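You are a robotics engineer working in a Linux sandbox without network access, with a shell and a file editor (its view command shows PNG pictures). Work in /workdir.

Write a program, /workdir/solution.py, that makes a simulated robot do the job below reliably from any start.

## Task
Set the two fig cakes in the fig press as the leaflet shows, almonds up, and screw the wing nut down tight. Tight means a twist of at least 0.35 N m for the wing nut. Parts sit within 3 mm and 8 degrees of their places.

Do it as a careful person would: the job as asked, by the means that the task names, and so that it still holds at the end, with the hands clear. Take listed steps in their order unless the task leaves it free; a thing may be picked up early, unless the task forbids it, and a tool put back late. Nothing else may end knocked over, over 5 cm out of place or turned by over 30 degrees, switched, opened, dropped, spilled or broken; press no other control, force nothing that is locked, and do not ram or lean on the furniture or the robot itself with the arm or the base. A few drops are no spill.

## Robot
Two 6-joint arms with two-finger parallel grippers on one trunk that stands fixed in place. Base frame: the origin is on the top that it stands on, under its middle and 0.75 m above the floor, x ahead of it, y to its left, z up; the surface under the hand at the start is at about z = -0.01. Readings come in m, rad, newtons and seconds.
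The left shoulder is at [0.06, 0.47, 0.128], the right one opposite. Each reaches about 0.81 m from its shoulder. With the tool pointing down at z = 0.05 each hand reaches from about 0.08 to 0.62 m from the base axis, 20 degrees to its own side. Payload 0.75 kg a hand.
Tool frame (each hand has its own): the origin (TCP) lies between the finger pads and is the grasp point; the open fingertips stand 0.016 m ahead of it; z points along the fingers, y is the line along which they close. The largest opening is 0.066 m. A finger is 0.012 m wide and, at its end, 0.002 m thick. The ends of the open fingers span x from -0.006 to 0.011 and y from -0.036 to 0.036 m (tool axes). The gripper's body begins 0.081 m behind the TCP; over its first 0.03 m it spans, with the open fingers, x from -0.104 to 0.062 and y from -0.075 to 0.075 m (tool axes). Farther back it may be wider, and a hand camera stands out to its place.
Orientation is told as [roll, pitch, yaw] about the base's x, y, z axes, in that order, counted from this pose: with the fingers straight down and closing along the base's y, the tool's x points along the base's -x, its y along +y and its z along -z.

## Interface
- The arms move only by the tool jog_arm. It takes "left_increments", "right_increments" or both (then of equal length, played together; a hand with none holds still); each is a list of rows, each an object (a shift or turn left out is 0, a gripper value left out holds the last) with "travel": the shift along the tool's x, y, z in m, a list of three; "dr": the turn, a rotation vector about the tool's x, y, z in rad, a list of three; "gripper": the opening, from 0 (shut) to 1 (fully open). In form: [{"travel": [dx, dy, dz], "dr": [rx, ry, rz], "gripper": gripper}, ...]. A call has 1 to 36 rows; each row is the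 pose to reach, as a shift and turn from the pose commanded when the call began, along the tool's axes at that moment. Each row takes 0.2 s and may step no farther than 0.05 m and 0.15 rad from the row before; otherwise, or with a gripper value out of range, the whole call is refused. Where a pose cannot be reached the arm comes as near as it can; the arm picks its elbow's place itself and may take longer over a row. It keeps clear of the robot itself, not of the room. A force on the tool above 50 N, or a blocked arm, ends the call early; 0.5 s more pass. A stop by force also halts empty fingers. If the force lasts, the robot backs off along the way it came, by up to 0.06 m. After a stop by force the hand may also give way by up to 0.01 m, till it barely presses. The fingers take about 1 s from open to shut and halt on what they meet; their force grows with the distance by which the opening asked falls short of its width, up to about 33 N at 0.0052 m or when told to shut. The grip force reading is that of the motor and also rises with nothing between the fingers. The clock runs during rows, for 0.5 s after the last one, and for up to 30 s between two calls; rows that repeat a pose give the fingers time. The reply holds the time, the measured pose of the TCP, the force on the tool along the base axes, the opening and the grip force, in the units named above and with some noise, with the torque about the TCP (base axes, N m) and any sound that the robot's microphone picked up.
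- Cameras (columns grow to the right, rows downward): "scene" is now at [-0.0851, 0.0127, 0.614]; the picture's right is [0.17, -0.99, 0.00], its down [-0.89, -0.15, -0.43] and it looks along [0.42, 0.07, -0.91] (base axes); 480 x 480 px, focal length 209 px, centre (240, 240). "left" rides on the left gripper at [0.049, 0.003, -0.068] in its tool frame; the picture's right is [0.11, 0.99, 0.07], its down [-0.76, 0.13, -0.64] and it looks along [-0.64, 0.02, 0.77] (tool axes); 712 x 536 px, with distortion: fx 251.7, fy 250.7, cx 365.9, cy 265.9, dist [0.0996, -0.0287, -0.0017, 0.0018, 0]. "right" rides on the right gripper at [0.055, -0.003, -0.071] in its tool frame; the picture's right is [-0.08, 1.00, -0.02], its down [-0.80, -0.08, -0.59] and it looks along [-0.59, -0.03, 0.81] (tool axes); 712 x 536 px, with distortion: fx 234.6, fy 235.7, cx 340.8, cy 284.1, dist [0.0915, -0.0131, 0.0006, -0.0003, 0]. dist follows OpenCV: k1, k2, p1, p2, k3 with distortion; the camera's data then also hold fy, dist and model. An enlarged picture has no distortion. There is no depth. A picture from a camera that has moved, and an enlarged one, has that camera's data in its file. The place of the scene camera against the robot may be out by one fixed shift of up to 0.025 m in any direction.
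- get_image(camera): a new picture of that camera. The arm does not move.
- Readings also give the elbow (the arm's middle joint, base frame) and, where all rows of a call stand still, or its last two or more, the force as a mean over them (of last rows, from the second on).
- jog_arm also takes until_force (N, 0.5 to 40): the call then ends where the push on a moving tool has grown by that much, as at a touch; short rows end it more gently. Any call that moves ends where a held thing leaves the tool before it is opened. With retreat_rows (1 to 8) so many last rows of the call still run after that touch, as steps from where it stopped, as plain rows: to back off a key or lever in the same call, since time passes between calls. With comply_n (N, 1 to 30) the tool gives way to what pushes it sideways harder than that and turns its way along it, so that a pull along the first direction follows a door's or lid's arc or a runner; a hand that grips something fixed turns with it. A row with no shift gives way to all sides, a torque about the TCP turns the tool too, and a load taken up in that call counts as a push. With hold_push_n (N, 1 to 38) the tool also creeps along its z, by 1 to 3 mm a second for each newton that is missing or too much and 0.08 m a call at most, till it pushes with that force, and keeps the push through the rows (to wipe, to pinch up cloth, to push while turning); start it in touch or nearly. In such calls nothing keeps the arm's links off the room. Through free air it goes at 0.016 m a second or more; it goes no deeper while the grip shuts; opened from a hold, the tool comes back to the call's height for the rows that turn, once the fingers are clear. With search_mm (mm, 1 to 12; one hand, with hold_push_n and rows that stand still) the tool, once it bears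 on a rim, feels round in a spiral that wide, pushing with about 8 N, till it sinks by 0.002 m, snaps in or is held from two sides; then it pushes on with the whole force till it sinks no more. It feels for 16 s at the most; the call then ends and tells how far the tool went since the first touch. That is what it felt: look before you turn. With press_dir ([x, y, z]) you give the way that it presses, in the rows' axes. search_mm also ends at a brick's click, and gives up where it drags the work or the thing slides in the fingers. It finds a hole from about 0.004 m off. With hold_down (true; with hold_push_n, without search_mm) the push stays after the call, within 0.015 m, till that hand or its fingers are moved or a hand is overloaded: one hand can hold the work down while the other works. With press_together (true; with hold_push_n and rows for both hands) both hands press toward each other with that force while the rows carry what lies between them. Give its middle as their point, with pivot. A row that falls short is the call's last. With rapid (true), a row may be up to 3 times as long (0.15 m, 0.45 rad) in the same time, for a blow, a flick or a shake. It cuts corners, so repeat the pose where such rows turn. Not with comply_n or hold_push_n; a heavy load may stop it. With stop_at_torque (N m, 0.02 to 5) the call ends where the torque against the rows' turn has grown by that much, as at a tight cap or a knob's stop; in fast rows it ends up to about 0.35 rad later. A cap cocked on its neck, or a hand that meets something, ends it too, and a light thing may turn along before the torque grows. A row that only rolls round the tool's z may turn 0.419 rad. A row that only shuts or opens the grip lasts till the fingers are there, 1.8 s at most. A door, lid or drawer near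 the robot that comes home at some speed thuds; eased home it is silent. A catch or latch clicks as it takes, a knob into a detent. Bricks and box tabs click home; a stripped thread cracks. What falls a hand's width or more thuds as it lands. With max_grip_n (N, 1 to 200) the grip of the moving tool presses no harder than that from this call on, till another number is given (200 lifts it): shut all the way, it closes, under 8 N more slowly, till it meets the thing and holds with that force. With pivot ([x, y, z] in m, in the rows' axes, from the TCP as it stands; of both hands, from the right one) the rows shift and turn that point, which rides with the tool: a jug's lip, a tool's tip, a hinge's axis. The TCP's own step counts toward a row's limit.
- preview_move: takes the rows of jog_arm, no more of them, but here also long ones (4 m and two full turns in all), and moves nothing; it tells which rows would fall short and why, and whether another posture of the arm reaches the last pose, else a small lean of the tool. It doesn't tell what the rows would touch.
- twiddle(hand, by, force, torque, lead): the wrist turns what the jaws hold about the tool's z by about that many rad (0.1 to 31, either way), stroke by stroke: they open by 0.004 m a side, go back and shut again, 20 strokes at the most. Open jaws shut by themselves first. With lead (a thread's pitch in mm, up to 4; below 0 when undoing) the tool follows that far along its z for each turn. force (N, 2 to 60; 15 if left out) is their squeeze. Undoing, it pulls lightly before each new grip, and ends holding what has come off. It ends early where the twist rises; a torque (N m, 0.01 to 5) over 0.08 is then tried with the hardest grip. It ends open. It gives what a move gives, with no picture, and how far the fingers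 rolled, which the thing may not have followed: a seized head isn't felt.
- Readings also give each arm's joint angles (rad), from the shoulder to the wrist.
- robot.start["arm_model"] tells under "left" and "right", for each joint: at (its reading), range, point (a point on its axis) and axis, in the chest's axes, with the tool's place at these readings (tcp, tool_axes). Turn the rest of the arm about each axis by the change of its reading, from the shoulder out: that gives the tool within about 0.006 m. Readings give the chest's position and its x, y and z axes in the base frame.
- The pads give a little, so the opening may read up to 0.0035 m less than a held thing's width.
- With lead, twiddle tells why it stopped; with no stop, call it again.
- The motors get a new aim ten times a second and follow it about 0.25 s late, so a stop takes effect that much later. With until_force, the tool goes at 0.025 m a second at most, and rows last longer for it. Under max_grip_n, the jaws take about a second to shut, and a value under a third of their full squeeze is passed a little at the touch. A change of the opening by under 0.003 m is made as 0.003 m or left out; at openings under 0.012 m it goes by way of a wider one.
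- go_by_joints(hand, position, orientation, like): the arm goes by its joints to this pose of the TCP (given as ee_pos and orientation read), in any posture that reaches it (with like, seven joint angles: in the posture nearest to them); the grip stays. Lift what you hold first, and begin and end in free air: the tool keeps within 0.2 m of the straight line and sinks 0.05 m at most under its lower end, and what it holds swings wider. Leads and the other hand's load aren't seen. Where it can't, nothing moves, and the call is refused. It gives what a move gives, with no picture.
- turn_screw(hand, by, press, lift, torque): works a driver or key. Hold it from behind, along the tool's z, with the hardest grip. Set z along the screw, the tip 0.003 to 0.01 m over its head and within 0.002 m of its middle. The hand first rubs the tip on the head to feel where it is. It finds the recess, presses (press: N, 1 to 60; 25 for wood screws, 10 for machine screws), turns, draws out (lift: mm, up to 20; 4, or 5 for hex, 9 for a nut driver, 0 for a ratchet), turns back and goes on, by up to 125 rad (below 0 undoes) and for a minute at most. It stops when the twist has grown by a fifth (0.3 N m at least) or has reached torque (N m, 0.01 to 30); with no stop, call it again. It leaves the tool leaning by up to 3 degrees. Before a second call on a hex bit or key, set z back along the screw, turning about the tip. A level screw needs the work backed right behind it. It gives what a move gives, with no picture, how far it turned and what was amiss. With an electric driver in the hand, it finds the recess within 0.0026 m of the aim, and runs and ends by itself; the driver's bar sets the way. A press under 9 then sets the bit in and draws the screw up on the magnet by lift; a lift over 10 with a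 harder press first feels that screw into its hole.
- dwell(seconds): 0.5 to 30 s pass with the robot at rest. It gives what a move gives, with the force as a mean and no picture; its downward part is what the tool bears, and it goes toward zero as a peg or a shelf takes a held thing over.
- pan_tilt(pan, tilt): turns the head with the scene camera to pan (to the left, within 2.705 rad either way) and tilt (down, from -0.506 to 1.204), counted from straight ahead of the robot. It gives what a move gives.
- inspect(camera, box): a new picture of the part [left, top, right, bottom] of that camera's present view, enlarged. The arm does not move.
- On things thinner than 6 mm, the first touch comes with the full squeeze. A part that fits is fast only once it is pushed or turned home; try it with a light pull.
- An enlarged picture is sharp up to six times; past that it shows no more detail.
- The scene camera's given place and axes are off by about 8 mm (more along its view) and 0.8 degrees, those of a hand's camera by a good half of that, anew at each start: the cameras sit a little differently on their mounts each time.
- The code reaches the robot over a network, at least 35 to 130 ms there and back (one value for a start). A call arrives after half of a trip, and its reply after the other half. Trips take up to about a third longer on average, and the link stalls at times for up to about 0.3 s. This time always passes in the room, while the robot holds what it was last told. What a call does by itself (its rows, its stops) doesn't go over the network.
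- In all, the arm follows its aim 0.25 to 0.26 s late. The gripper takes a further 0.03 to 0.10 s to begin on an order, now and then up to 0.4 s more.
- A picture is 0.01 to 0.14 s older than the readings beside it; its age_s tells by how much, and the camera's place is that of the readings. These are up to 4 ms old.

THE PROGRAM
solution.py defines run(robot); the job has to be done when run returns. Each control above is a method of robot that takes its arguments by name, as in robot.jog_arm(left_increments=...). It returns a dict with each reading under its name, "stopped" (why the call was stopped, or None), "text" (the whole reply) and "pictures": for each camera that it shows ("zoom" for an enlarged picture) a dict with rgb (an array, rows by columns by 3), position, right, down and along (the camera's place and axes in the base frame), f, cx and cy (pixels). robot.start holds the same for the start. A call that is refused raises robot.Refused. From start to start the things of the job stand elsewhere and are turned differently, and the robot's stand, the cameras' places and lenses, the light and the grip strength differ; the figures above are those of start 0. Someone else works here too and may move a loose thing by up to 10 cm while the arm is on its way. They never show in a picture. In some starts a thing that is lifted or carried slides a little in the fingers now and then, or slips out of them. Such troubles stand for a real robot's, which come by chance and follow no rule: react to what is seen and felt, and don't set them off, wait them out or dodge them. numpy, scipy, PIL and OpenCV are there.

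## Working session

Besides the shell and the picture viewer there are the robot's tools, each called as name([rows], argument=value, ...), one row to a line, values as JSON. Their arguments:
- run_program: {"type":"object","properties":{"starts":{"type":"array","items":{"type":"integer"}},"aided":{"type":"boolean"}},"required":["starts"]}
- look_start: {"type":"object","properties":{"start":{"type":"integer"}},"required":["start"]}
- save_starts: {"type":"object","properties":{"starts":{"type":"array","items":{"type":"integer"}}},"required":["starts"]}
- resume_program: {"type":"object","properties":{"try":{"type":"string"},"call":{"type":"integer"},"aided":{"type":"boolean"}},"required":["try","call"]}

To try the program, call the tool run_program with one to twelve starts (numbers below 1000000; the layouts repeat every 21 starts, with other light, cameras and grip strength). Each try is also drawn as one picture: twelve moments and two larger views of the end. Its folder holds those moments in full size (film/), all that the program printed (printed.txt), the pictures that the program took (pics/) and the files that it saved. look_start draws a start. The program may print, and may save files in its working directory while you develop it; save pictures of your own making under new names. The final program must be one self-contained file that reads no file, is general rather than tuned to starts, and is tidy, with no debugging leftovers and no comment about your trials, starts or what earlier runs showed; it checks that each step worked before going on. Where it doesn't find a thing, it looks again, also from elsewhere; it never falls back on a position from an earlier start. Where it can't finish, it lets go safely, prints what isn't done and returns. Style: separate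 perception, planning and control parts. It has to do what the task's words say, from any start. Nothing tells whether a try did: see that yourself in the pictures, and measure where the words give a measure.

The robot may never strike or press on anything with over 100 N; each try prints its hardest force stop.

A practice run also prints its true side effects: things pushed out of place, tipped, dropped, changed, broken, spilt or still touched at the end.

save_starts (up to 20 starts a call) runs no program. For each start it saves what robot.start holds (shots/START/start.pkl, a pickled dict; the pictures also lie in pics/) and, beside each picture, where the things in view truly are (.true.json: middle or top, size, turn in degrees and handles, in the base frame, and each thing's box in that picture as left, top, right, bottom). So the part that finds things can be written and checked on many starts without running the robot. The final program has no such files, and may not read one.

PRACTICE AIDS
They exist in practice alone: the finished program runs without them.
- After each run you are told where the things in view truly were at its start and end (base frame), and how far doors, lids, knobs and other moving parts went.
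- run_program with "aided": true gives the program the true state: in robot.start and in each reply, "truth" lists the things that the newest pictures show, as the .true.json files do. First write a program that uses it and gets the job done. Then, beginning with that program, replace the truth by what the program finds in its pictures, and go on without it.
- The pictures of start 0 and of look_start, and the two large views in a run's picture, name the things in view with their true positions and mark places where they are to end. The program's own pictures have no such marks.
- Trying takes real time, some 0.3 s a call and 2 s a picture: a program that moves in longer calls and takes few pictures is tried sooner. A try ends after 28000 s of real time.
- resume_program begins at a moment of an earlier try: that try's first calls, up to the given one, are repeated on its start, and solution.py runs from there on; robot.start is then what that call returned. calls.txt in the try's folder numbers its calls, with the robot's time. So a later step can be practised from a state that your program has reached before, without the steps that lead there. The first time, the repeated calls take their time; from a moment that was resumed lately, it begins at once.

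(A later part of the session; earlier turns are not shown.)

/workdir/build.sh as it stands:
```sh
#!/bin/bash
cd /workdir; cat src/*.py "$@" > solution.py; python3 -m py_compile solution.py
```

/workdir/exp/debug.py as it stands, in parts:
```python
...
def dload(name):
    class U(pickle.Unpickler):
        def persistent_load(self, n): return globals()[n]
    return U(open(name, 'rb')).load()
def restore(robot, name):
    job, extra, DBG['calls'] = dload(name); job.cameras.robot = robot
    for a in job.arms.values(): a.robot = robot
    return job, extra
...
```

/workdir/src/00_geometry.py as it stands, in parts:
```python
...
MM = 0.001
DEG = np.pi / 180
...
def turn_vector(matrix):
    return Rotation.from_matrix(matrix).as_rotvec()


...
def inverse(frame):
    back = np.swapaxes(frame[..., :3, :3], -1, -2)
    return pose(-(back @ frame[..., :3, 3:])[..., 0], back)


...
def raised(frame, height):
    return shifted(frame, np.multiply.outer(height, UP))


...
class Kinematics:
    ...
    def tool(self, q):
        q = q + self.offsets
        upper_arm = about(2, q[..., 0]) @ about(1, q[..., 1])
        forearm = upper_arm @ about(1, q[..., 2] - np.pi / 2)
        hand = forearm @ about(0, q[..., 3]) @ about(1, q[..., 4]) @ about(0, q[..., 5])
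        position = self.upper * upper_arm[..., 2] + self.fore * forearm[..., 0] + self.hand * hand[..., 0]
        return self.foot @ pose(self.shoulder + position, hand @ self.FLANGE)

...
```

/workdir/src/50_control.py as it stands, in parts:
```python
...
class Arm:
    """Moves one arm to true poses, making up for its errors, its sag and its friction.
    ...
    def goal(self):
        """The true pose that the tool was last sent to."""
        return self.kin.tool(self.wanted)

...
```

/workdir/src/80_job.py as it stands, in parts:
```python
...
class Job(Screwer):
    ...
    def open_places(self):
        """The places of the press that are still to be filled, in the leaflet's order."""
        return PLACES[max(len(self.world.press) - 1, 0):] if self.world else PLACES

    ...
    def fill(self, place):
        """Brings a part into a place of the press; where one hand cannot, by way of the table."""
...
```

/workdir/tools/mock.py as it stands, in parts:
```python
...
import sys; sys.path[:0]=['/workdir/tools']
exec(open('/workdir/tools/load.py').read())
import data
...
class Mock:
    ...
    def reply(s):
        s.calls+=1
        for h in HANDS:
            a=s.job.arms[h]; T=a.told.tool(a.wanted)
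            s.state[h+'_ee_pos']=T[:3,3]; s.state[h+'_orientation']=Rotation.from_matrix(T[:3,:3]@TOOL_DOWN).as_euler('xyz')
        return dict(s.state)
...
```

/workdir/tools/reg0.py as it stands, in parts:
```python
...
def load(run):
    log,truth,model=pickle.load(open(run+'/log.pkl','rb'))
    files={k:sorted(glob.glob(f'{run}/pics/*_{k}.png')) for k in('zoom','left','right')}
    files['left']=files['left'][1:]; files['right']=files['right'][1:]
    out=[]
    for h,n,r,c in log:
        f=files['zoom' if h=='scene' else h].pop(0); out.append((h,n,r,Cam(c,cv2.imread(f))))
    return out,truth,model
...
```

View /workdir/runs/027_start13/film.png

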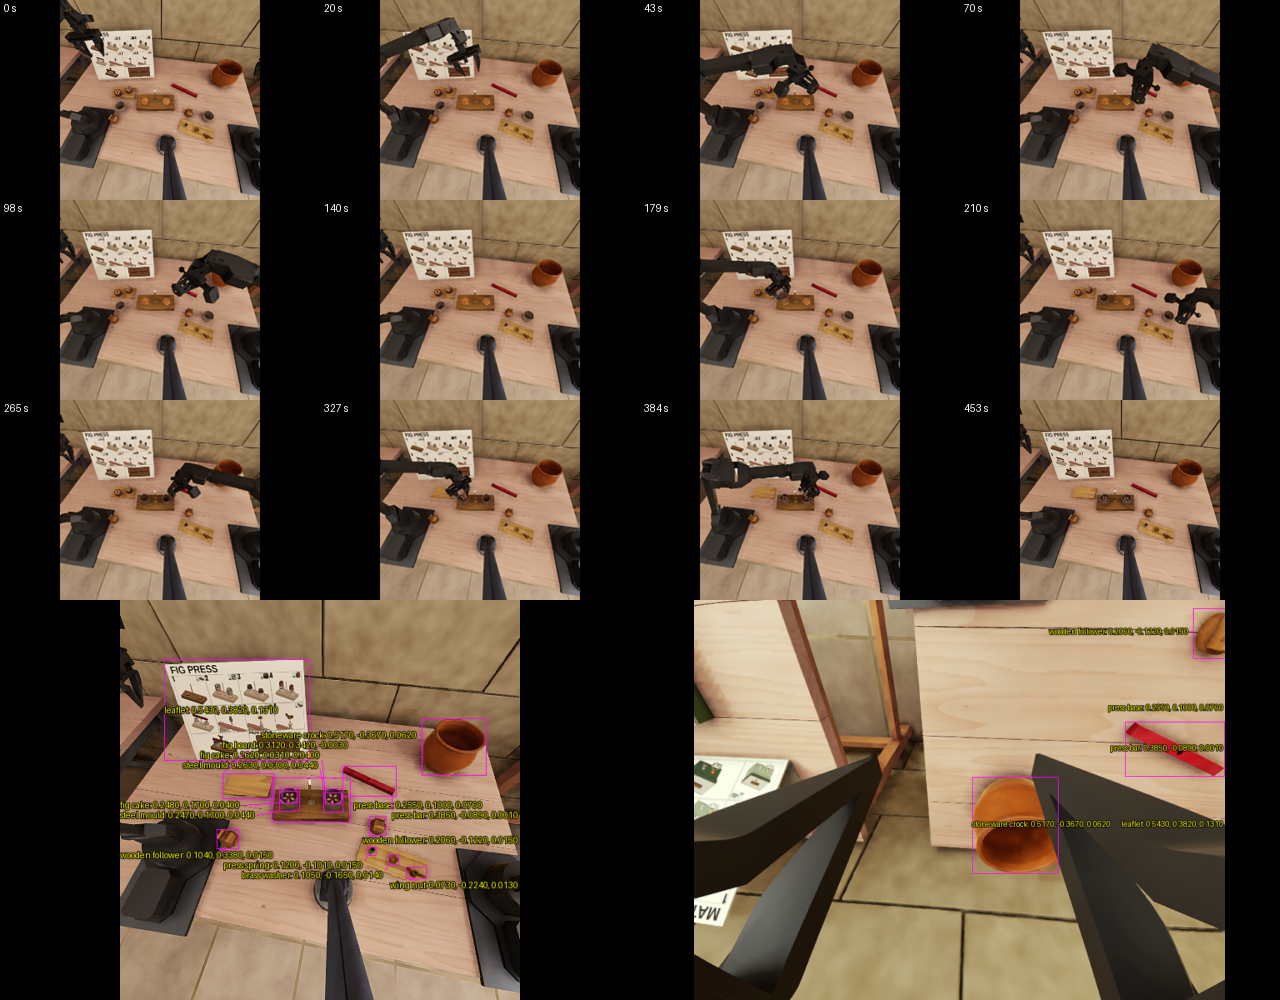

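```bash
cd /workdir && cat src/00_geometry.py src/40_plan.py
```

```text
"""Assembles the fig press: moulds, cakes, followers, bar, spring, washer and wing nut.

The file has five parts: geometry, perception, planning, control and the job itself.
Lengths are in m, angles in rad; a pose is a 4 x 4 matrix in the base frame.
"""
import copy
import itertools
from dataclasses import dataclass, field, replace
from functools import cached_property, partial

import cv2
import numpy as np
from scipy.optimize import least_squares
from scipy.spatial.transform import Rotation

MM = 0.001
DEG = np.pi / 180
HANDS = ("left", "right")
SIDES = np.array([1, -1])
UP = np.array([0.0, 0.0, 1.0])
LEVEL = np.array([1.0, 1.0, 0.0])
TOOL_DOWN = np.diag([-1.0, 1.0, -1.0])


class Trouble(Exception):
    """A step did not work out; it may be tried again after a new look."""


# ======================================================================================
# Geometry
# ======================================================================================

def unit(v):
    return v / (np.linalg.norm(v, axis=-1, keepdims=True) + 1e-12)


def wrap(angle, period=2 * np.pi):
    return (angle + period / 2) % period - period / 2


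def about(axis, angle):
    """Rotation matrices about coordinate axis 0, 1 or 2."""
    angle = np.asarray(angle, float)
    i, j = (axis + 1) % 3, (axis + 2) % 3
    out = np.zeros(angle.shape + (3, 3))
    out[..., axis, axis] = 1
    out[..., i, i] = out[..., j, j] = np.cos(angle)
    out[..., j, i] = np.sin(angle)
    out[..., i, j] = -np.sin(angle)
    return out


def turn(vector):
    return cv2.Rodrigues(np.asarray(vector, float))[0]


def turn_vector(matrix):
    return Rotation.from_matrix(matrix).as_rotvec()


def pose(position=(0, 0, 0), rotation=np.eye(3)):
    position, rotation = np.asarray(position, float), np.asarray(rotation, float)
    out = np.zeros(np.broadcast_shapes(position.shape[:-1], rotation.shape[:-2]) + (4, 4))
    out[..., :3, :3], out[..., :3, 3], out[..., 3, 3] = rotation, position, 1
    return out


def inverse(frame):
    back = np.swapaxes(frame[..., :3, :3], -1, -2)
    return pose(-(back @ frame[..., :3, 3:])[..., 0], back)


def carry(frame, points):
    """Points given in a frame (or in each of several), told in that frame's parent."""
    return points @ np.swapaxes(frame[..., :3, :3], -1, -2) + (
        frame[:3, 3] if frame.ndim == 2 else frame[..., None, :3, 3])


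def shifted(frame, vector):
    return pose(vector) @ frame


def raised(frame, height):
    return shifted(frame, np.multiply.outer(height, UP))


def yaw_of(frame):
    return np.arctan2(frame[1, 0], frame[0, 0])


def tilt_of(frame):
    return np.arccos(np.clip(frame[2, 2], -1, 1))


class Kinematics:
    """One arm. Its angles: waist, shoulder, elbow, forearm roll, wrist pitch, wrist roll."""

    FLANGE = np.array([[0.0, 0, 1], [0, 1, 0], [-1, 0, 0]])

    def __init__(self, model, chest):
        self.offsets, self.foot = np.zeros(6), np.eye(4)
        real = [i for i, axis in enumerate(model["axis"]) if np.any(axis)]
        points = np.array(model["point"])[real] + chest
        tool = pose(np.add(model["tcp"], chest), np.transpose(model["tool_axes"]))
        self.shoulder = points[1]
        self.upper = np.linalg.norm(points[2] - points[1])
        self.fore = np.linalg.norm(points[4] - points[2])
        self.hand = np.linalg.norm(tool[:3, 3] - points[4])
        angles = self.solve(tool)
        nudged = self.tool(angles + 0.1 * np.eye(6))[:, :3, :3]
        axes = turn_vector(nudged @ tool[:3, :3].T)
        sign = np.sign(np.sum(axes * np.array(model["axis"])[real], axis=1))
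        spans = np.array(model["range"])[real] - np.array(model["at"])[real, None]
        self.limits = np.sort(angles[:, None] + sign[:, None] * spans, axis=1)

    def with_errors(self, offsets, shift, tilt):
        """The same arm with its joints' zeros off, and its foot shifted and tilted."""
        arm = copy.copy(self)
        arm.offsets = offsets
        arm.foot = pose(self.shoulder + shift, turn([*tilt, 0])) @ pose(-self.shoulder)
        return arm

    def tool(self, q):
        q = q + self.offsets
        upper_arm = about(2, q[..., 0]) @ about(1, q[..., 1])
        forearm = upper_arm @ about(1, q[..., 2] - np.pi / 2)
        hand = forearm @ about(0, q[..., 3]) @ about(1, q[..., 4]) @ about(0, q[..., 5])
        position = self.upper * upper_arm[..., 2] + self.fore * forearm[..., 0] + self.hand * hand[..., 0]
        return self.foot @ pose(self.shoulder + position, hand @ self.FLANGE)

    def solve(self, tool):
        """Angles for tool poses, with the elbow up; NaN where a pose is too far."""
        tool = inverse(self.foot) @ tool
        wrist = tool[..., :3, 3] - self.hand * tool[..., :3, 2] - self.shoulder
        waist = np.arctan2(wrist[..., 1], wrist[..., 0])
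        out, high = np.hypot(wrist[..., 0], wrist[..., 1]), wrist[..., 2]
        cos = (out ** 2 + high ** 2 - self.upper ** 2 - self.fore ** 2) / (2 * self.upper * self.fore)
        elbow = np.arccos(np.where(np.abs(cos) < 1, cos, np.nan))
        shoulder = np.arctan2(out, high) - np.arctan2(
            self.fore * np.sin(elbow), self.upper + self.fore * cos)
        forearm = about(2, waist) @ about(1, shoulder + elbow - np.pi / 2)
        m = np.swapaxes(forearm, -1, -2) @ tool[..., :3, :3] @ self.FLANGE.T
        return np.stack([waist, shoulder, elbow, np.arctan2(m[..., 1, 0], -m[..., 2, 0]),
                         np.arctan2(np.hypot(m[..., 1, 0], m[..., 2, 0]), m[..., 0, 0]),
                         np.arctan2(m[..., 0, 1], m[..., 0, 2])], axis=-1) - self.offsets

    def spare(self, q):
        """How far the angles are from their nearest limit; below 0 where out of reach."""
        room = np.minimum(q - self.limits[:, 0], self.limits[:, 1] - q).min(axis=-1)
        return np.nan_to_num(room, nan=-1.0)


# ======================================================================================
# Planning
# ======================================================================================

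def skin(solids, spacing):
    """Points, in m, along the edges and just under the faces of solids drawn in mm."""
    points = []
    for solid in solids:
        lines = [np.linspace(low, high, int((high - low) / spacing) + 2)
                 for low, high in zip(solid.corners.min(axis=0), solid.corners.max(axis=0))]
        grid = np.stack(np.meshgrid(*lines), axis=-1).reshape(-1, 3)
        points += [grid[np.abs(solid.distance(grid)) < 0.15 * spacing], solid.corners]
    return MM * np.vstack(points)


BODY_POINTS = skin(HAND_BODY + [HAND_CAMERA], 9)


def hand_points(width):
    lines = [line for finger in hand_shape(width)[:4] for line in finger.lines]
    tips = np.vstack([finger.corners[:4] for finger in hand_shape(width + 3 * MM)[:2]])
    return np.vstack([MM * tips, MM * dotted(lines, 7)[0], BODY_POINTS])


class Relief:
    """A height map of the table, against which the hand and its load are kept clear.

    Ground far from everything that was seen counts as taken up by unknown things.
    """

    CELL, CORNER, SHAPE = 2 * MM, np.array([-0.3, -0.85]), (600, 850)
    MARGINS = np.array([2, 5, 9, 14, 22]) * MM
    UNKNOWN_HEIGHT, KNOWN_BORDER = 0.17, 0.085

    def __init__(self, world, without=None):
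        self.table = world.table
        hull = cv2.convexHull(self.cells(np.array(world.ground))[:, ::-1].astype(np.int32))
        away = cv2.distanceTransform(cv2.fillConvexPoly(np.ones(self.SHAPE, np.uint8), hull, 0),
                                     cv2.DIST_L2, 3) * self.CELL
        self.heights = (world.table + self.UNKNOWN_HEIGHT * (away > self.KNOWN_BORDER)).astype(np.float32)
        for thing in world.things:
            for solid in thing.solids if thing is not without else ():
                self._draw(thing, solid)
        if without is not None:
            foot = without.corners()[:, 2].min()
            self.heights[np.abs(self.heights - foot) < 5 * MM] = foot
        self.widened = [cv2.dilate(self.heights, cv2.getStructuringElement(
            cv2.MORPH_ELLIPSE, (2 * round(margin / self.CELL) + 1,) * 2)) for margin in self.MARGINS]

    def cells(self, points):
        return np.clip((points[..., :2] - self.CORNER) / self.CELL + 0.5,
                       0, np.array(self.SHAPE) - 1).astype(int)

    def _draw(self, thing, solid):
        cells = self.cells(thing.outward(solid.corners))
        part = tuple(slice(low, high + 1) for low, high in zip(cells.min(axis=0), cells.max(axis=0)))
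        places = self.CORNER + self.CELL * np.mgrid[part].reshape(2, -1).T
        below = np.insert(places, 2, -0.2, axis=1)
        enter, leave = solid.span(thing.inward(below), thing.inward(below + UP), 0.0)
        tops = np.where(leave > enter, leave - 0.2, -1).reshape(self.heights[part].shape)
        self.heights[part] = np.maximum(self.heights[part], tops)

    def under(self, points, level=0):
        """The greatest height within one of the margins of each point."""
        return self.widened[level].take(self.cells(points) @ (self.SHAPE[1], 1))

    def lifts(self, tools, points, levels=range(len(MARGINS))):
        """How far each tool pose has to rise to keep each margin; fingertips may come close."""
        spots = carry(tools, points)
        cells = self.cells(spots) @ (self.SHAPE[1], 1)
        share = np.clip((FINGER_TIP[-1] * MM - points[:, 2]) / 0.08, 0.02, 1)
        return np.array([(self.widened[level].take(cells) + self.MARGINS[level] * share
                          - spots[..., 2]).max(axis=-1) for level in levels])

    def travel_lift(self, tools, points, gap=18 * MM):
        spots = carry(tools, points)
        return (self.under(spots, -1) + gap - spots[..., 2]).max(axis=-1, initial=0)


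@dataclass
class Hold:
    """Where the pads take a part (mm), along which of its axes they close, and on what width."""

    point: tuple
    axis: int
    width: float
    cost: float = 0.0


HOLDS = {
    "mould": [Hold((0, 0, 34), 0, 58.8)],
    "cake": [Hold((0, 0, 21), 0, 50), Hold((0, 0, 14), 0, 50, 1.5)],
    "follower": [Hold((0, 0, 35), 1, 39.8), Hold((0, 0, 28), 0, 30, 0.3)],
    "bar": [Hold((0, 0, 11), 1, 20), Hold((0, 0, 9), 2, 18, 1.0),
            *[Hold((x, 0, 11), 1, 20, 1.5) for x in 18 * SIDES]],
    "spring": [Hold((0, 0, 22), 0, 17.4), Hold((0, 0, 15), 0, 17.4, 1.0)],
    "washer": [Hold((0, 0, 2), 0, 26), Hold((0, 0, 6.9), 0, 26, 0.5), Hold((0, 0, 8), 0, 26, 1.2)],
    "nut": [Hold((-2.5, 0, 9.5), 1, 20)],
}
PAD = np.array([2.5, 0, 10]) * MM
ALIKE_UPSIDE_DOWN = ("mould", "bar", "spring", "washer")


@dataclass
class Grasp:
    frame: np.ndarray
    width: float
    cost: float = 0.0

    @property
    def opening(self):
        return min(self.width + 12 * MM, OPENING)


@dataclass
class Seat:
    """Where a part is to go: its pose, the height over it at which the part first meets what
    guides it, and the greatest height from which it may be let go."""

    frame: np.ndarray
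    entry: float = 0.0
    drop: float = 0.0
    plumb: bool = False

    def holds(self, thing):
        """Whether a part sits in the seat, as nearly as pictures can tell."""
        error = inverse(self.frame) @ thing.frame
        tilt = abs(wrap(tilt_of(error), np.pi * (1 if thing.kind in ALIKE_UPSIDE_DOWN else 2)))
        spin = abs(wrap(yaw_of(error), np.pi)) * (thing.kind in ("follower", "bar"))
        away = np.linalg.norm(thing.middle() - thing.at(self.frame).middle())
        return away < 4.5 * MM and tilt < 7 * DEG and spin < 6 * DEG


@dataclass
class Move:
    cost: float
    hand: str = None
    grasp: Grasp = None
    seat: Seat = None


def grasps_of(thing):
    return [Grasp(pose(np.multiply(hold.point, thing.scale * MM),
                       closing[hold.axis] @ about(1, lean * DEG) @ TOOL_DOWN) @ pose(-PAD),
                  hold.width * thing.scale * MM, hold.cost)
            for closing in [(about(2, np.pi / 2), np.eye(3), about(0, np.pi / 2))]
            for hold in HOLDS[thing.kind] for lean in (*range(-40, 41, 10), *np.outer(
                SIDES, (50, 65, 80, 95, 110, 130, 145)).ravel())]


def twins(kind):
    """The motions, in a part's own frame, after which it fills the same space."""
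    step = 180 if PERIODS[kind] == np.pi else 15
    turns = pose(rotation=about(2, np.arange(0, 360, step) * DEG))
    if kind not in ALIKE_UPSIDE_DOWN:
        return turns
    flip = pose((0, 0, SHAPES[kind][0].corners[:, 2].max() * MM), about(0, np.pi))
    return np.concatenate([turns, turns @ flip])


def reach_cost(kin, tools):
    """Grows as the arm is stretched out or nears a limit; infinite where it does not reach."""
    q = kin.solve(tools)
    spare = kin.spare(q)
    cost = 4 * np.maximum(1.1 - q[..., 2], 0) ** 2 + 8 * np.maximum(0.35 - spare, 0) ** 2
    return np.where((spare > 0.08) & (q[..., 2] > 0.3) & (q[..., 4] > 0.3), cost, np.inf)


class Planner:
    """Chooses the hand, the grasp and, where one move will not do, a place to set a part down."""

    TIGHTNESS_COSTS = np.array([5.0, 2.2, 1.0, 0.35, 0.0])
    HOVER, RELAY_COST = 0.035, 2.0

    def __init__(self, world, arms, thing):
        self.world, self.arms, self.thing = world, arms, thing
        self.relief = Relief(world, without=thing)
        self.twins = twins(thing.kind)
        self.twins[:, :3, 3] *= thing.scale

    def rate(self, seat, grasp):
        """For a part at a seat: the tool's poses, and each hand's costs for them."""
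        tools = seat.frame @ self.twins @ grasp.frame
        lean = np.arccos(np.clip(-tools[:, 2, 2], -1, 1))
        cost = np.where(lean < (8 if seat.plumb else 62) * DEG, (lean / (32 * DEG)) ** 2, np.inf)
        costs = np.array([cost + np.maximum(reach_cost(kin, tools),
                                            reach_cost(kin, raised(tools, seat.entry + self.HOVER)))
                          + 0.02 * np.abs(np.nan_to_num(kin.solve(tools)[:, 5]))
                          for kin in map(self.arms.get, HANDS)])
        some = np.isfinite(costs).any(axis=0)
        if some.any():
            lifts = np.maximum(self.relief.lifts(tools[some], hand_points(grasp.opening)), 0)
            options = np.where(lifts <= seat.drop, self.TIGHTNESS_COSTS[:, None] + 20 * lifts, np.inf)
            costs[:, some] += options.min(axis=0)
            tools[some] = raised(tools[some], np.choose(options.argmin(axis=0), lifts))
        return tools, costs

    def best_tool(self, hand, seat, grasp):
        """The best pose of a hand to leave the part at a seat."""
        tools, costs = self.rate(seat, grasp)
        costs = costs[HANDS.index(hand)]
        if np.isinf(costs.min()):
            raise Trouble(f"the {self.thing.kind} cannot be set down as it is held")
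        return tools[costs.argmin()]

    def _table(self, seat, grasps):
        """Costs by grasp, hand and twin."""
        return np.array([self.rate(seat, grasp)[1] + grasp.cost / 2 for grasp in grasps])

    def _best(self, grasps, taking, putting, seat):
        costs = taking.min(axis=2) + putting.min(axis=2)
        index, hand = np.unravel_index(costs.argmin(), costs.shape)
        twin = self.twins[taking[index, hand].argmin()]
        return Move(costs.min(), HANDS[hand], replace(grasps[index], frame=twin @ grasps[index].frame), seat)

    def _free_places(self, rotation, near, count):
        """Free places on the bare table, by how near they are to the farthest of some points."""
        model = self.world.resting(self.thing.kind, rotation)
        round_ = PERIODS[model.kind] != np.pi and abs(rotation[2, 2]) > 0.99
        yaws = np.arange(0, 1 if round_ else 180 if rotation[2, 2] > 0.99 else 360, 20) * DEG
        spots = np.mgrid[0.06:0.5:0.012, -0.3:0.3:0.012, 0:1].reshape(3, -1).T
        frames = (pose(spots[:, None], about(2, yaws)) @ model.frame).reshape(-1, 4, 4)
        outline = carry(frames, skin(model.solids, 12)[::2] * model.scale)
        crowded = [self.relief.under(outline, level).max(axis=1) > self.world.table + 5.5 * MM
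                   for level in (2, 4)]
        far = np.linalg.norm(frames[:, None, :2, 3] - np.array(near)[:, :2], axis=-1).max(axis=1)
        far = np.where(crowded[0], np.inf, far + 0.03 * crowded[1])
        for _ in range(count):
            best = frames[far.argmin()]
            if np.isfinite(far.min()):
                yield Seat(best, drop=7 * MM if model.kind == "washer" else 1 * MM)
            far[np.linalg.norm((frames - best)[:, :3] * (0.03, 0.03, 0.03, 1), axis=(1, 2)) < 0.025] = np.inf

    def place_near(self, hand, tool, grasp):
        """A free place at which a hand can leave the part as it holds it."""
        options = [(self.rate(place, grasp)[1][HANDS.index(hand)].min() + 3 * number, place)
                   for number, rotation in enumerate(rests(self.thing.kind)[:2])
                   for near in ([tool[:3, 3]], [tool[:3, 3], self.arms[hand].shoulder])
                   for place in self._free_places(rotation, near, 25)]
        cost, place = min(options, key=lambda option: option[0], default=(np.inf, None))
        if np.isinf(cost):
            raise Trouble(f"there is no free place for the {self.thing.kind}")
        return place

    def open_ground(self, hand):
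        """An upright pose of a hand, just over the table, as far from everything as can be."""
        room = cv2.distanceTransform((self.relief.heights < self.world.table + MM).astype(np.uint8), cv2.DIST_L2, 3)
        spots = np.mgrid[0.1:0.45:0.01, -0.45:0.45:0.01, 0:1].reshape(3, -1).T
        tools = pose(spots + (self.world.table + 22 * MM) * UP, TOOL_DOWN)
        costs = reach_cost(self.arms[hand], tools) - room[tuple(self.relief.cells(spots).T)]
        return tools[costs.argmin()]

    def next_move(self, seat, hands=HANDS):
        """The best move of the part to its seat, or else toward it, by one of some hands."""
        grasps = grasps_of(self.thing)
        taking = self._table(Seat(self.thing.frame), grasps)
        taking[:, [hand not in hands for hand in HANDS]] = np.inf
        putting = self._table(seat, grasps)
        moves = [self._best(grasps, taking, putting, seat)]
        if moves[0].cost > taking.min() + putting.min() + self.RELAY_COST:
            tilt = min(map(tilt_of, self.thing.frame @ self.twins))
            shoulders = [kin.shoulder for kin in self.arms.values()]
            for rotation in rests(self.thing.kind)[:1 if tilt < 2.4 else 2]:
                places = [*self._free_places(rotation, shoulders, 24),
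                          *self._free_places(rotation, [self.thing.position], 12 * (tilt > 0.5))]
                for place in places:
                    there = self._table(place, grasps)
                    move = self._best(grasps, taking, there, place)
                    if place.drop > 1 * MM:
                        there = self._table(Seat(place.frame), grasps)
                    onward = self._best(grasps, there, putting, None).cost
                    move.cost += self.RELAY_COST + (min(onward, 15) if tilt > 0.5 else onward)
                    moves.append(move)
        best = min(moves, key=lambda move: move.cost)
        if np.isinf(best.cost):
            raise Trouble(f"there is no way to move the {self.thing.kind}")
        return best


def route(kin, start, target, relief, points):
    """Joint angles along which the hand and its load pass clear of everything to a pose,
    or to the lowest clear place over it."""
    shares = np.linspace(0, 1, 41)
    direct = kin.tool(start + shares[:, None] * (kin.solve(target) - start))
    outward = unit((direct[:, :3, 3] - kin.shoulder) * LEVEL)
    best, least = None, np.inf
    for bulge in (0, -0.04, -0.09, -0.15, -0.22, 0.05, 0.1) if not np.isnan(direct).any() else ():
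        tools = shifted(direct, bulge * np.sin(np.pi * shares)[:, None] * outward)
        lifts = relief.travel_lift(tools, points)
        along = np.cumsum(np.linalg.norm(np.diff(tools[:, :3, 3], axis=0, prepend=tools[:1, :3, 3]), axis=1)
                          + 1 * MM)
        lifts = np.max(lifts - 1.2 * np.maximum(np.abs(along - along[:, None]) - 0.01, 0), axis=1)
        last = relief.travel_lift(target, points)
        tools = np.concatenate([raised(tools[0], np.linspace(0, lifts[0], 5)), raised(tools, lifts),
                                raised(target, np.linspace(lifts[-1], last, 5))])
        path = kin.solve(tools)
        length = np.linalg.norm(np.diff(tools[:, :3, 3], axis=0) * (1, 1, 2), axis=1).sum()
        if kin.spare(path).min() > 0.02 and path[:, 2].min() > 0.2 and length < least:
            best, least = path[1:], length
    if best is None:
        raise Trouble("there is no clear way for the arm")
    return best


def viewpoints(kin, tool, camera, thing, riders, others, relief, points):
    """Two clear poses near a tool pose from which its camera sees a thing well, at an angle.

    The camera is given in the tool's frame, as are the riders: the hand and its load.
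    """
    tools = shifted(tool, np.mgrid[-0.075:0.08:0.025, -0.075:0.08:0.025, 0:1].reshape(3, -1).T)
    tools = raised(tools, relief.travel_lift(tools, points))
    tools = tools[np.isfinite(reach_cost(kin, tools))]
    if len(tools) < 2:
        raise Trouble(f"there is no place from which to look at the {thing.kind}")
    eyes, scores = (tools @ camera.frame)[:, :3, 3], []
    for option, eye in zip(tools, eyes):
        outline = thing.outline(eye, thing.radius() / MM / 6)[0]
        local = carry(inverse(option), outline)
        pixels, seen = camera.project(local)
        seen &= np.all((pixels > 25) & (pixels < camera.size - 25), axis=1)
        for rider in riders:
            seen &= ~rider.hides(local, camera.eye, 4.0)
        for other in others:
            seen &= ~other.hides(outline, eye)
        detour = np.linalg.norm((option - tool)[:2, 3])
        scores.append(seen.mean() ** 2 / (np.linalg.norm(eye - thing.middle()) + 0.5 * detour))
    sights = unit(eyes - thing.middle())
    angles = np.minimum(np.linalg.norm(sights - sights[:, None], axis=-1), 0.45)
    pair = np.unravel_index(np.argmax(np.outer(scores, scores) * angles), angles.shape)
    return sorted(tools[list(pair)], key=lambda option: -np.linalg.norm((option - tool)[:3, 3]))
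```

```bash
cd /workdir && cat tools/load.py | head -40; OMP_NUM_THREADS=1 python3 - <<'E'
exec(open('tools/load.py').read())
np.set_printoptions(precision=1, suppress=True, linewidth=200)
for c in (352,358,361,364,367):
    job,_,_=dload(f'runs/027_start13/ck_{c}.pkl')
    a=job.arms['left']
    print(c,'ang',a.angles/DEG,'want',a.wanted/DEG,'aim',a.aim/DEG,'tool',a.tool[:3,3]/MM,'goal',a.goal[:3,3]/MM)
    print('   ',a.reply['text'][:900].replace('\n',' | '))
print(a.kin.limits/DEG, a.kin.upper,a.kin.fore,a.kin.hand)
E
```

```text
"""exec the current sources + debug harness in this namespace"""
import glob
for f in sorted(glob.glob('/workdir/src/*.py')) + ['/workdir/exp/debug.py']:
    exec(compile(open(f).read(), f, 'exec'), globals())
def unlean(v):
    if v.rgb.ndim != 3: v.rgb = cv2.imdecode(v.rgb, 1)
    return v
def fits_of(run):
    fits, scene = dload('/workdir/runs/%s/fits.pkl' % run)
    return {f[0]: (f[1], [unlean(v) for v in f[2]], *f[3:]) for f in fits}, [(n, dict(p, rgb=cv2.imdecode(p['rgb'], 1))) for n, p in scene]
import json, os
def pic(f):
    d = json.load(open(f[:-4] + '.json')); d['rgb'] = cv2.imread(f)[..., ::-1]; return d
def calib_inputs(run):
    """scene view, tiles, and for each hand (angles, view) of the calibration, from a run's pictures"""
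    n = int(run.split('start')[1]); P = sorted(glob.glob('/workdir/runs/%s/pics/*.png' % run), key=lambda f: int(os.path.basename(f).split('_')[0]))
    f = '/workdir/runs/%s/start.pkl' % run
    st = pickle.load(open(f if os.path.exists(f) else '/workdir/shots/%d/start.pkl' % n, 'rb'))
    kin = {h: Kinematics(st['arm_model'][h], st['chest position']) for h in HANDS}
    first = [i for i, f in enumerate(P) if f.endswith('left.png')][1]
    tiles = [View(pic(f)) for f in P[:first] if 'zoom' in f]; whole = View(pic([f for f in P if 'scene' in f][1])); shots = []
    for h in HANDS:
        tool = pose(st[h + '_ee_pos'], Rotation.from_euler('xyz', st[h + '_orientation']).as_matrix() @ TOOL_DOWN)
        views = [View(pic(f)) for f in P if f.endswith(h + '.png')]; mount = inverse(tool) @ views[0].told
        shots += [(h, kin[h].solve(v.told @ inverse(mount)), v) for v in views[1:]]
    return kin, whole, tiles, shots
def calibrated(run):
    """calibration, whole view and tiles of a run (cached)"""
    kin, whole, tiles, shots = calib_inputs(run); f = '/workdir/runs/%s/cal.pkl' % run
    if not os.path.exists(f):
        c = Calibration(kin, tiles)
        for h in HANDS: c.add(h, [s[1:] for s in shots if s[0] == h][:9])
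        c.polish(); pickle.dump((c.scene_camera, c.table), open(f, 'wb'))
    cam, table = pickle.load(open(f, 'rb'))
    for v in [whole] + tiles: v.frame = cam
    return table, whole, tiles
def show_top(top, things, name, lo, hi, zoom=2):
    a, b = [((np.array(p) - top.CORNER) / MM).astype(int) for p in (lo, hi)]
    im = cv2.resize(top.rgb[a[0]:b[0], a[1]:b[1], ::-1], None, fx=zoom, fy=zoom, interpolation=cv2.INTER_CUBIC); eye = top.frame[:3, 3]
    for t in things:
352 ang [-63.7  43.7  53.6   6.   85.9  -3.4] want [-63.8  43.8  53.7   6.1  85.9  -3.2] aim [-63.7  41.9  53.2   6.1  86.   -3.1] tool [295.5  25.9 115. ] goal [295.1  25.8 114.3]
    clock: 402.8 | left_ee_pos: [0.2991, 0.033, 0.1125] | left_orientation: [0.108, 0.051, -1.06] | left_force: [7.3, -14.2, 1.2] | left_mean force: [6.84, -14.55, 0.92] | left_wrist_torque: [0.21, 0.14, 0.04] | left_grip_width: 0.0659 | left_finger_force: 0.0 | left_joint angles: [1.114, 0.567, 0.0, 1.131, -0.106, 1.501, 0.059] | left_elbow: [0.154, 0.2799, 0.3488] | right_ee_pos: [0.2366, -0.4697, 0.3311] | right_orientation: [-0.038, 0.005, -0.016] | right_force: [3.7, 0.9, 5.1] | right_mean force: [3.85, 0.63, 4.98] | right_wrist_torque: [-0.06, 0.17, -0.06] | right_grip_width: 0.0659 | right_finger_force: 0.1 | right_joint angles: [0.045, -0.529, 0.0, 1.712, -0.042, 1.965, 0.044] | right_elbow: [-0.04, -0.474, 0.417] | chest position: [-0.0, 0.0001, 0.1281] | chest axes: [[1.0, 0.0, 0.0], [0.0, 1.0, 0.0], [0.0, 0.0, 1.0]] | head pan, tilt: [0.141, 1.068]
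358 ang [-30.2 -16.2 134.4   5.6  71.6  -6.3] want [-44.2 -18.5 135.1   3.3  73.1 -19.1] aim [-44.1 -18.7 134.7   3.3  73.2 -19. ] tool [192.8 397.8  83.6] goal [160.  367.   87.5]
    clock: 414.6 | left_ee_pos: [0.195, 0.4129, 0.0839] | left_orientation: [0.106, 0.162, -0.448] | left_force: [-4.0, 1.9, -0.1] | left_wrist_torque: [0.11, 0.24, 0.07] | left_grip_width: 0.0659 | left_finger_force: 0.1 | left_joint angles: [0.527, -0.478, 0.0, 2.541, -0.098, 1.251, 0.106] | left_elbow: [-0.014, 0.513, 0.422] | right_ee_pos: [0.2366, -0.4697, 0.331] | right_orientation: [-0.038, 0.005, -0.016] | right_force: [3.3, 0.0, 4.9] | right_wrist_torque: [-0.08, 0.22, -0.02] | right_grip_width: 0.0659 | right_finger_force: 0.0 | right_joint angles: [0.045, -0.529, 0.0, 1.712, -0.042, 1.965, 0.044] | right_elbow: [-0.04, -0.474, 0.417] | left joints allow a turn about the tool's z of: [0.698, -1.047] | chest position: [-0.0, 0.0001, 0.1281] | chest axes: [[1.0, 0.0, 0.0], [0.0, 1.0, 0.0], [0.0, 0.0, 1.0]] | head pan, tilt: [0.141, 1.068]
361 ang [ 10.   -4.9  77.2   7.2 109.7  16.3] want [  4.8 -11.9  82.7   6.8 111.2  11.1] aim [  4.9 -12.   81.6   6.8 111.3  11.2] tool [312.2 528.5 326.3] goal [277.2 499.3 328.2]
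    clock: 421.3 | left_ee_pos: [0.3045, 0.5372, 0.3258] | left_orientation: [0.106, 0.065, -0.066] | left_force: [-5.4, -0.3, -3.9] | left_wrist_torque: [-0.11, 0.24, 0.02] | left_grip_width: 0.0659 | left_finger_force: 0.1 | left_joint angles: [-0.175, -0.281, 0.0, 1.543, -0.127, 1.916, -0.286] | left_elbow: [0.035, 0.466, 0.433] | right_ee_pos: [0.2366, -0.4697, 0.331] | right_orientation: [-0.038, 0.005, -0.016] | right_force: [3.1, 1.0, 5.4] | right_wrist_torque: [-0.08, 0.23, 0.0] | right_grip_width: 0.0659 | right_finger_force: 0.0 | right_joint angles: [0.045, -0.529, 0.0, 1.712, -0.042, 1.965, 0.044] | right_elbow: [-0.04, -0.474, 0.417] | left joints allow a turn about the tool's z of: [2.618, -3.316] | chest position: [-0.0, 0.0001, 0.1281] | chest axes: [[1.0, 0.0, 0.0], [0.0, 1.0, 0.0], [0.0, 0.0, 1.0]] | head pan, tilt: [0.141, 1.068]
364 ang [ 10.2  -4.4  76.5   7.5 109.7  16.6] want [  5.2 -11.5  82.2   6.8 111.4  11.5] aim [  5.3 -11.6  81.1   6.8 111.5  11.6] tool [314.5 531.  327.6] goal [278.4 501.1 329.2]
    clock: 426.8 | left_ee_pos: [0.3067, 0.5396, 0.3272] | left_orientation: [0.112, 0.063, -0.065] | left_force: [-5.6, -0.2, -6.2] | left_wrist_torque: [-0.03, -0.15, -0.03] | left_grip_width: 0.0659 | left_finger_force: 0.2 | left_joint angles: [-0.178, -0.272, 0.0, 1.531, -0.133, 1.915, -0.291] | left_elbow: [0.037, 0.4659, 0.4329] | right_ee_pos: [0.2366, -0.4697, 0.331] | right_orientation: [-0.038, 0.005, -0.016] | right_force: [3.9, 0.4, 4.6] | right_wrist_torque: [-0.07, 0.25, -0.05] | right_grip_width: 0.0659 | right_finger_force: 0.1 | right_joint angles: [0.045, -0.529, 0.0, 1.712, -0.042, 1.965, 0.044] | right_elbow: [-0.04, -0.474, 0.417] | left joints allow a turn about the tool's z of: [2.618, -3.316] | chest position: [-0.0, 0.0001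, 0.1281] | chest axes: [[1.0, 0.0, 0.0], [0.0, 1.0, 0.0], [0.0, 0.0, 1.0]] | head pan, tilt: [0.141, 1.068]
367 ang [  9.7  -4.6  76.8   7.7 109.7  16.2] want [  4.5 -11.6  82.4   7.  111.3  11. ] aim [  4.6 -11.7  81.3   7.1 111.4  11.1] tool [313.8 529.1 327. ] goal [278.3 499.2 328.3]
    clock: 432.2 | left_ee_pos: [0.3061, 0.5378, 0.3266] | left_orientation: [0.115, 0.065, -0.066] | left_force: [-5.8, -1.3, -4.9] | left_wrist_torque: [-0.07, 0.17, 0.02] | left_grip_width: 0.0659 | left_finger_force: 0.1 | left_joint angles: [-0.169, -0.276, 0.0, 1.536, -0.134, 1.915, -0.284] | left_elbow: [0.0359, 0.466, 0.4329] | right_ee_pos: [0.2366, -0.4697, 0.331] | right_orientation: [-0.038, 0.005, -0.016] | right_force: [4.1, 0.8, 5.1] | right_wrist_torque: [-0.07, 0.23, 0.03] | right_grip_width: 0.0659 | right_finger_force: 0.0 | right_joint angles: [0.045, -0.529, 0.0, 1.712, -0.042, 1.965, 0.044] | right_elbow: [-0.04, -0.474, 0.417] | left joints allow a turn about the tool's z of: [2.618, -3.316] | chest position: [-0.0, 0.0001, 0.1281] | chest axes: [[1.0, 0.0, 0.0], [0.0, 1.0, 0.0], [0.0, 0.0, 1.0]] | head pan, tilt: [0.141, 1.068]
[[-175.   175. ]
 [ -92.8   81.2]
 [  -9.2  166.8]
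 [-175.   175. ]
 [-105.   126. ]
 [-175.   175. ]] 0.3059206106165454 0.30004749624017857 0.1998212701390921
```

```bash
cd /workdir && cat > exp/p1.py <<'E'

def main(robot):
    job, _ = restore(robot, '/workdir/runs/027_start13/ck_352.pkl')
    arm = job.arms['left']
    def rows_to(tools):
        begin = inverse(arm.told.tool(arm.aim))
        return [{"travel": s[:3, 3].tolist(), "dr": turn_vector(s[:3, :3]).tolist()} for s in begin @ tools]
    q = np.array([-44.2, -18.5, 135.1, 3.3, 73.1, -19.1]) * DEG
    t = arm.told.tool(q)
    t0 = time.time()
    r = robot.preview_move(left_increments=rows_to(np.array([raised(t, 0.15), raised(t, 0.1), raised(t, 0.05), t, raised(t, -0.05)])))
    print(time.time() - t0, {k: v for k, v in r.items() if k != 'pictures'})
    j0 = Arm._jog
    def j1(s, rows, **k):
        j0(s, rows, **k); print(s.reply['text'], list(s.reply))
    Arm._jog = j1
    job.fill(job.open_places()[0])
E
./build.sh exp/debug.py exp/p1.py
```

```text
(no output)
```

resume_program(try="027_start13", call=352)

```text
start 13: the program ran to its end; ended at 414 s after 7 calls; force stops 0; side effects: none; picture: runs/028_start13/film.png
truly, at the start (base frame, m): press base middle [0.255, 0.1, 0.076], turned -83.0 degrees; steel mould middle [0.192, -0.233, 0.016], turned -108.0 degrees; fig cake middle [0.292, 0.374, 0.016], turned 83.0 degrees; wooden follower middle [0.206, -0.122, 0.015], turned -100.0 degrees; steel mould middle [0.188, 0.318, 0.016], turned -81.0 degrees; fig cake middle [0.326, 0.305, 0.016], turned -92.0 degrees; wooden follower middle [0.104, 0.338, 0.015], turned -15.0 degrees; press bar middle [0.385, -0.089, 0.001], turned -114.0 degrees; press spring middle [0.12, -0.101, 0.015], turned 14.0 degrees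; brass washer middle [0.105, -0.165, 0.014], turned 94.0 degrees; wing nut middle [0.073, -0.224, 0.013], turned 68.0 degrees; stoneware crock middle [0.517, -0.367, 0.062], turned -104.0 degrees; leaflet middle [0.543, 0.382, 0.131], turned -79.0 degrees; fig board middle [0.312, 0.342, -0.003], turned -88.0 degrees
truly, at the end (base frame, m): press base middle [0.255, 0.1, 0.076], turned -83.0 degrees; steel mould middle [0.263, 0.03, 0.044], turned 64.0 degrees; fig cake middle [0.248, 0.17, 0.04], turned -178.0 degrees; wooden follower middle [0.206, -0.122, 0.015], turned -100.0 degrees; steel mould middle [0.247, 0.17, 0.044], turned 15.0 degrees; fig cake middle [0.262, 0.031, 0.04], turned -107.0 degrees; wooden follower middle [0.104, 0.338, 0.015], turned -15.0 degrees; press bar middle [0.385, -0.089, 0.001], turned -114.0 degrees; press spring middle [0.12, -0.101, 0.015], turned 14.0 degrees; brass washer middle [0.105, -0.165, 0.014], turned 94.0 degrees; wing nut middle [0.073, -0.224, 0.013], turned 68.0 degrees; fig board middle [0.312, 0.342, -0.003], turned -88.0 degrees; leaflet middle [0.543, 0.382, 0.131], turned -79.0 degrees; stoneware crock middle [0.517, -0.367, 0.062], turned -104.0 degrees
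    raise Trouble(f"the {self.hand} arm was stopped: {stopped or 'it fell short'}")
<run_path>.Trouble: the left arm was stopped: it fell short
 359  end t=304 cpu=1
```

```bash
cd /workdir && grep -v "^right\|^chest\|^head\|^left_[fwgo]\|^left_elbow" runs/028_start13/out.txt | cut -c1-1500 | head -60
```

```text
 353  !! preview_move {'text': 'every row is in reach'}
0.13083481788635254 {'stopped': None, 'text': 'every row is in reach', 'every row is in reach': ''}
 353  fill ======== follower 70  t=296 cpu=0
 353   next_move -> left cost 1.6 lean 10 w 40.0 to [252.4 168.6  55.1]
clock: 404.0
left_ee_pos: [0.299, 0.0329, 0.1129]
left_mean force: [6.75, -14.29, 0.81]
left_joint angles: [1.114, 0.567, 0.0, 1.131, -0.106, 1.501, 0.059]
left joints allow a turn about the tool's z of: [2.967, -2.967]
clock: 408.3
left_ee_pos: [0.1731, 0.3974, 0.0833]
left_joint angles: [0.635, -0.506, 0.0, 2.562, -0.045, 1.276, 0.225]
left joints allow a turn about the tool's z of: [0.349, 0.0]
clock: 410.6
left_ee_pos: [0.1666, 0.3823, 0.0866]
left_joint angles: [0.77, -0.515, 0.0, 2.553, -0.058, 1.276, 0.33]
left hand out of reach, approached as far as the arm can: row 3 (row 3: the arm would meet the robot's body; short by 0.022 m and 0.017 rad)
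left joints allow a turn about the tool's z of: [0.698, 0.0]
clock: 413.9
left_ee_pos: [0.1958, 0.413, 0.0833]
left_joint angles: [0.525, -0.469, 0.0, 2.538, -0.099, 1.25, 0.105]
left joints allow a turn about the tool's z of: [0.698, -1.047]
 359   TROUBLE the left arm was stopped: it fell short 
Traceback (most recent call last):
  File "solution.py", line 2368, in run
    try: main(spy)
         ~~~~^^^^^
  File "solution.py", line 2389, in main
    job.fill(job.open_places()[0])
    ~~~~~~~~^^^^^^^^^^^^^^^^^^^^^^
  File "solution.py", line 2295, in g
    try: r = f(self, *a, **k)
             ~^^^^^^^^^^^^^^^
  File "solution.py", line 2202, in fill
    move = self.plan_move(thing, seat)
  File "solution.py", line 2191, in plan_move
    self.locate(arm, thing, tool)
    ~~~~~~~~~~~^^^^^^^^^^^^^^^^^^
  File "solution.py", line 1838, in locate
    views = self.look(arm, thing, raised(tool, 45 * MM), 20 * MM)
  File "solution.py", line 1805, in look
    self.travel(arm, place, relief)
    ~~~~~~~~~~~^^^^^^^^^^^^^^^^^^^^
  File "solution.py", line 1767, in travel
    arm.follow(route(arm.kin, arm.wanted, tool, relief or Relief(self.world), arm.points()))
    ~~~~~~~~~~^^^^^^^^^^^^^^^^^^^^^^^^^^^^^^^^^^^^^^^^^^^^^^^^^^^^^^^^^^^^^^^^^^^^^^^^^^^^^^
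  File "solution.py", line 1545, in follow
    raise Trouble(f"the {self.hand} arm was stopped: {stopped or 'it fell short'}")
<run_path>.Trouble: the left arm was stopped: it fell short
 359  end t=304 cpu=1
```

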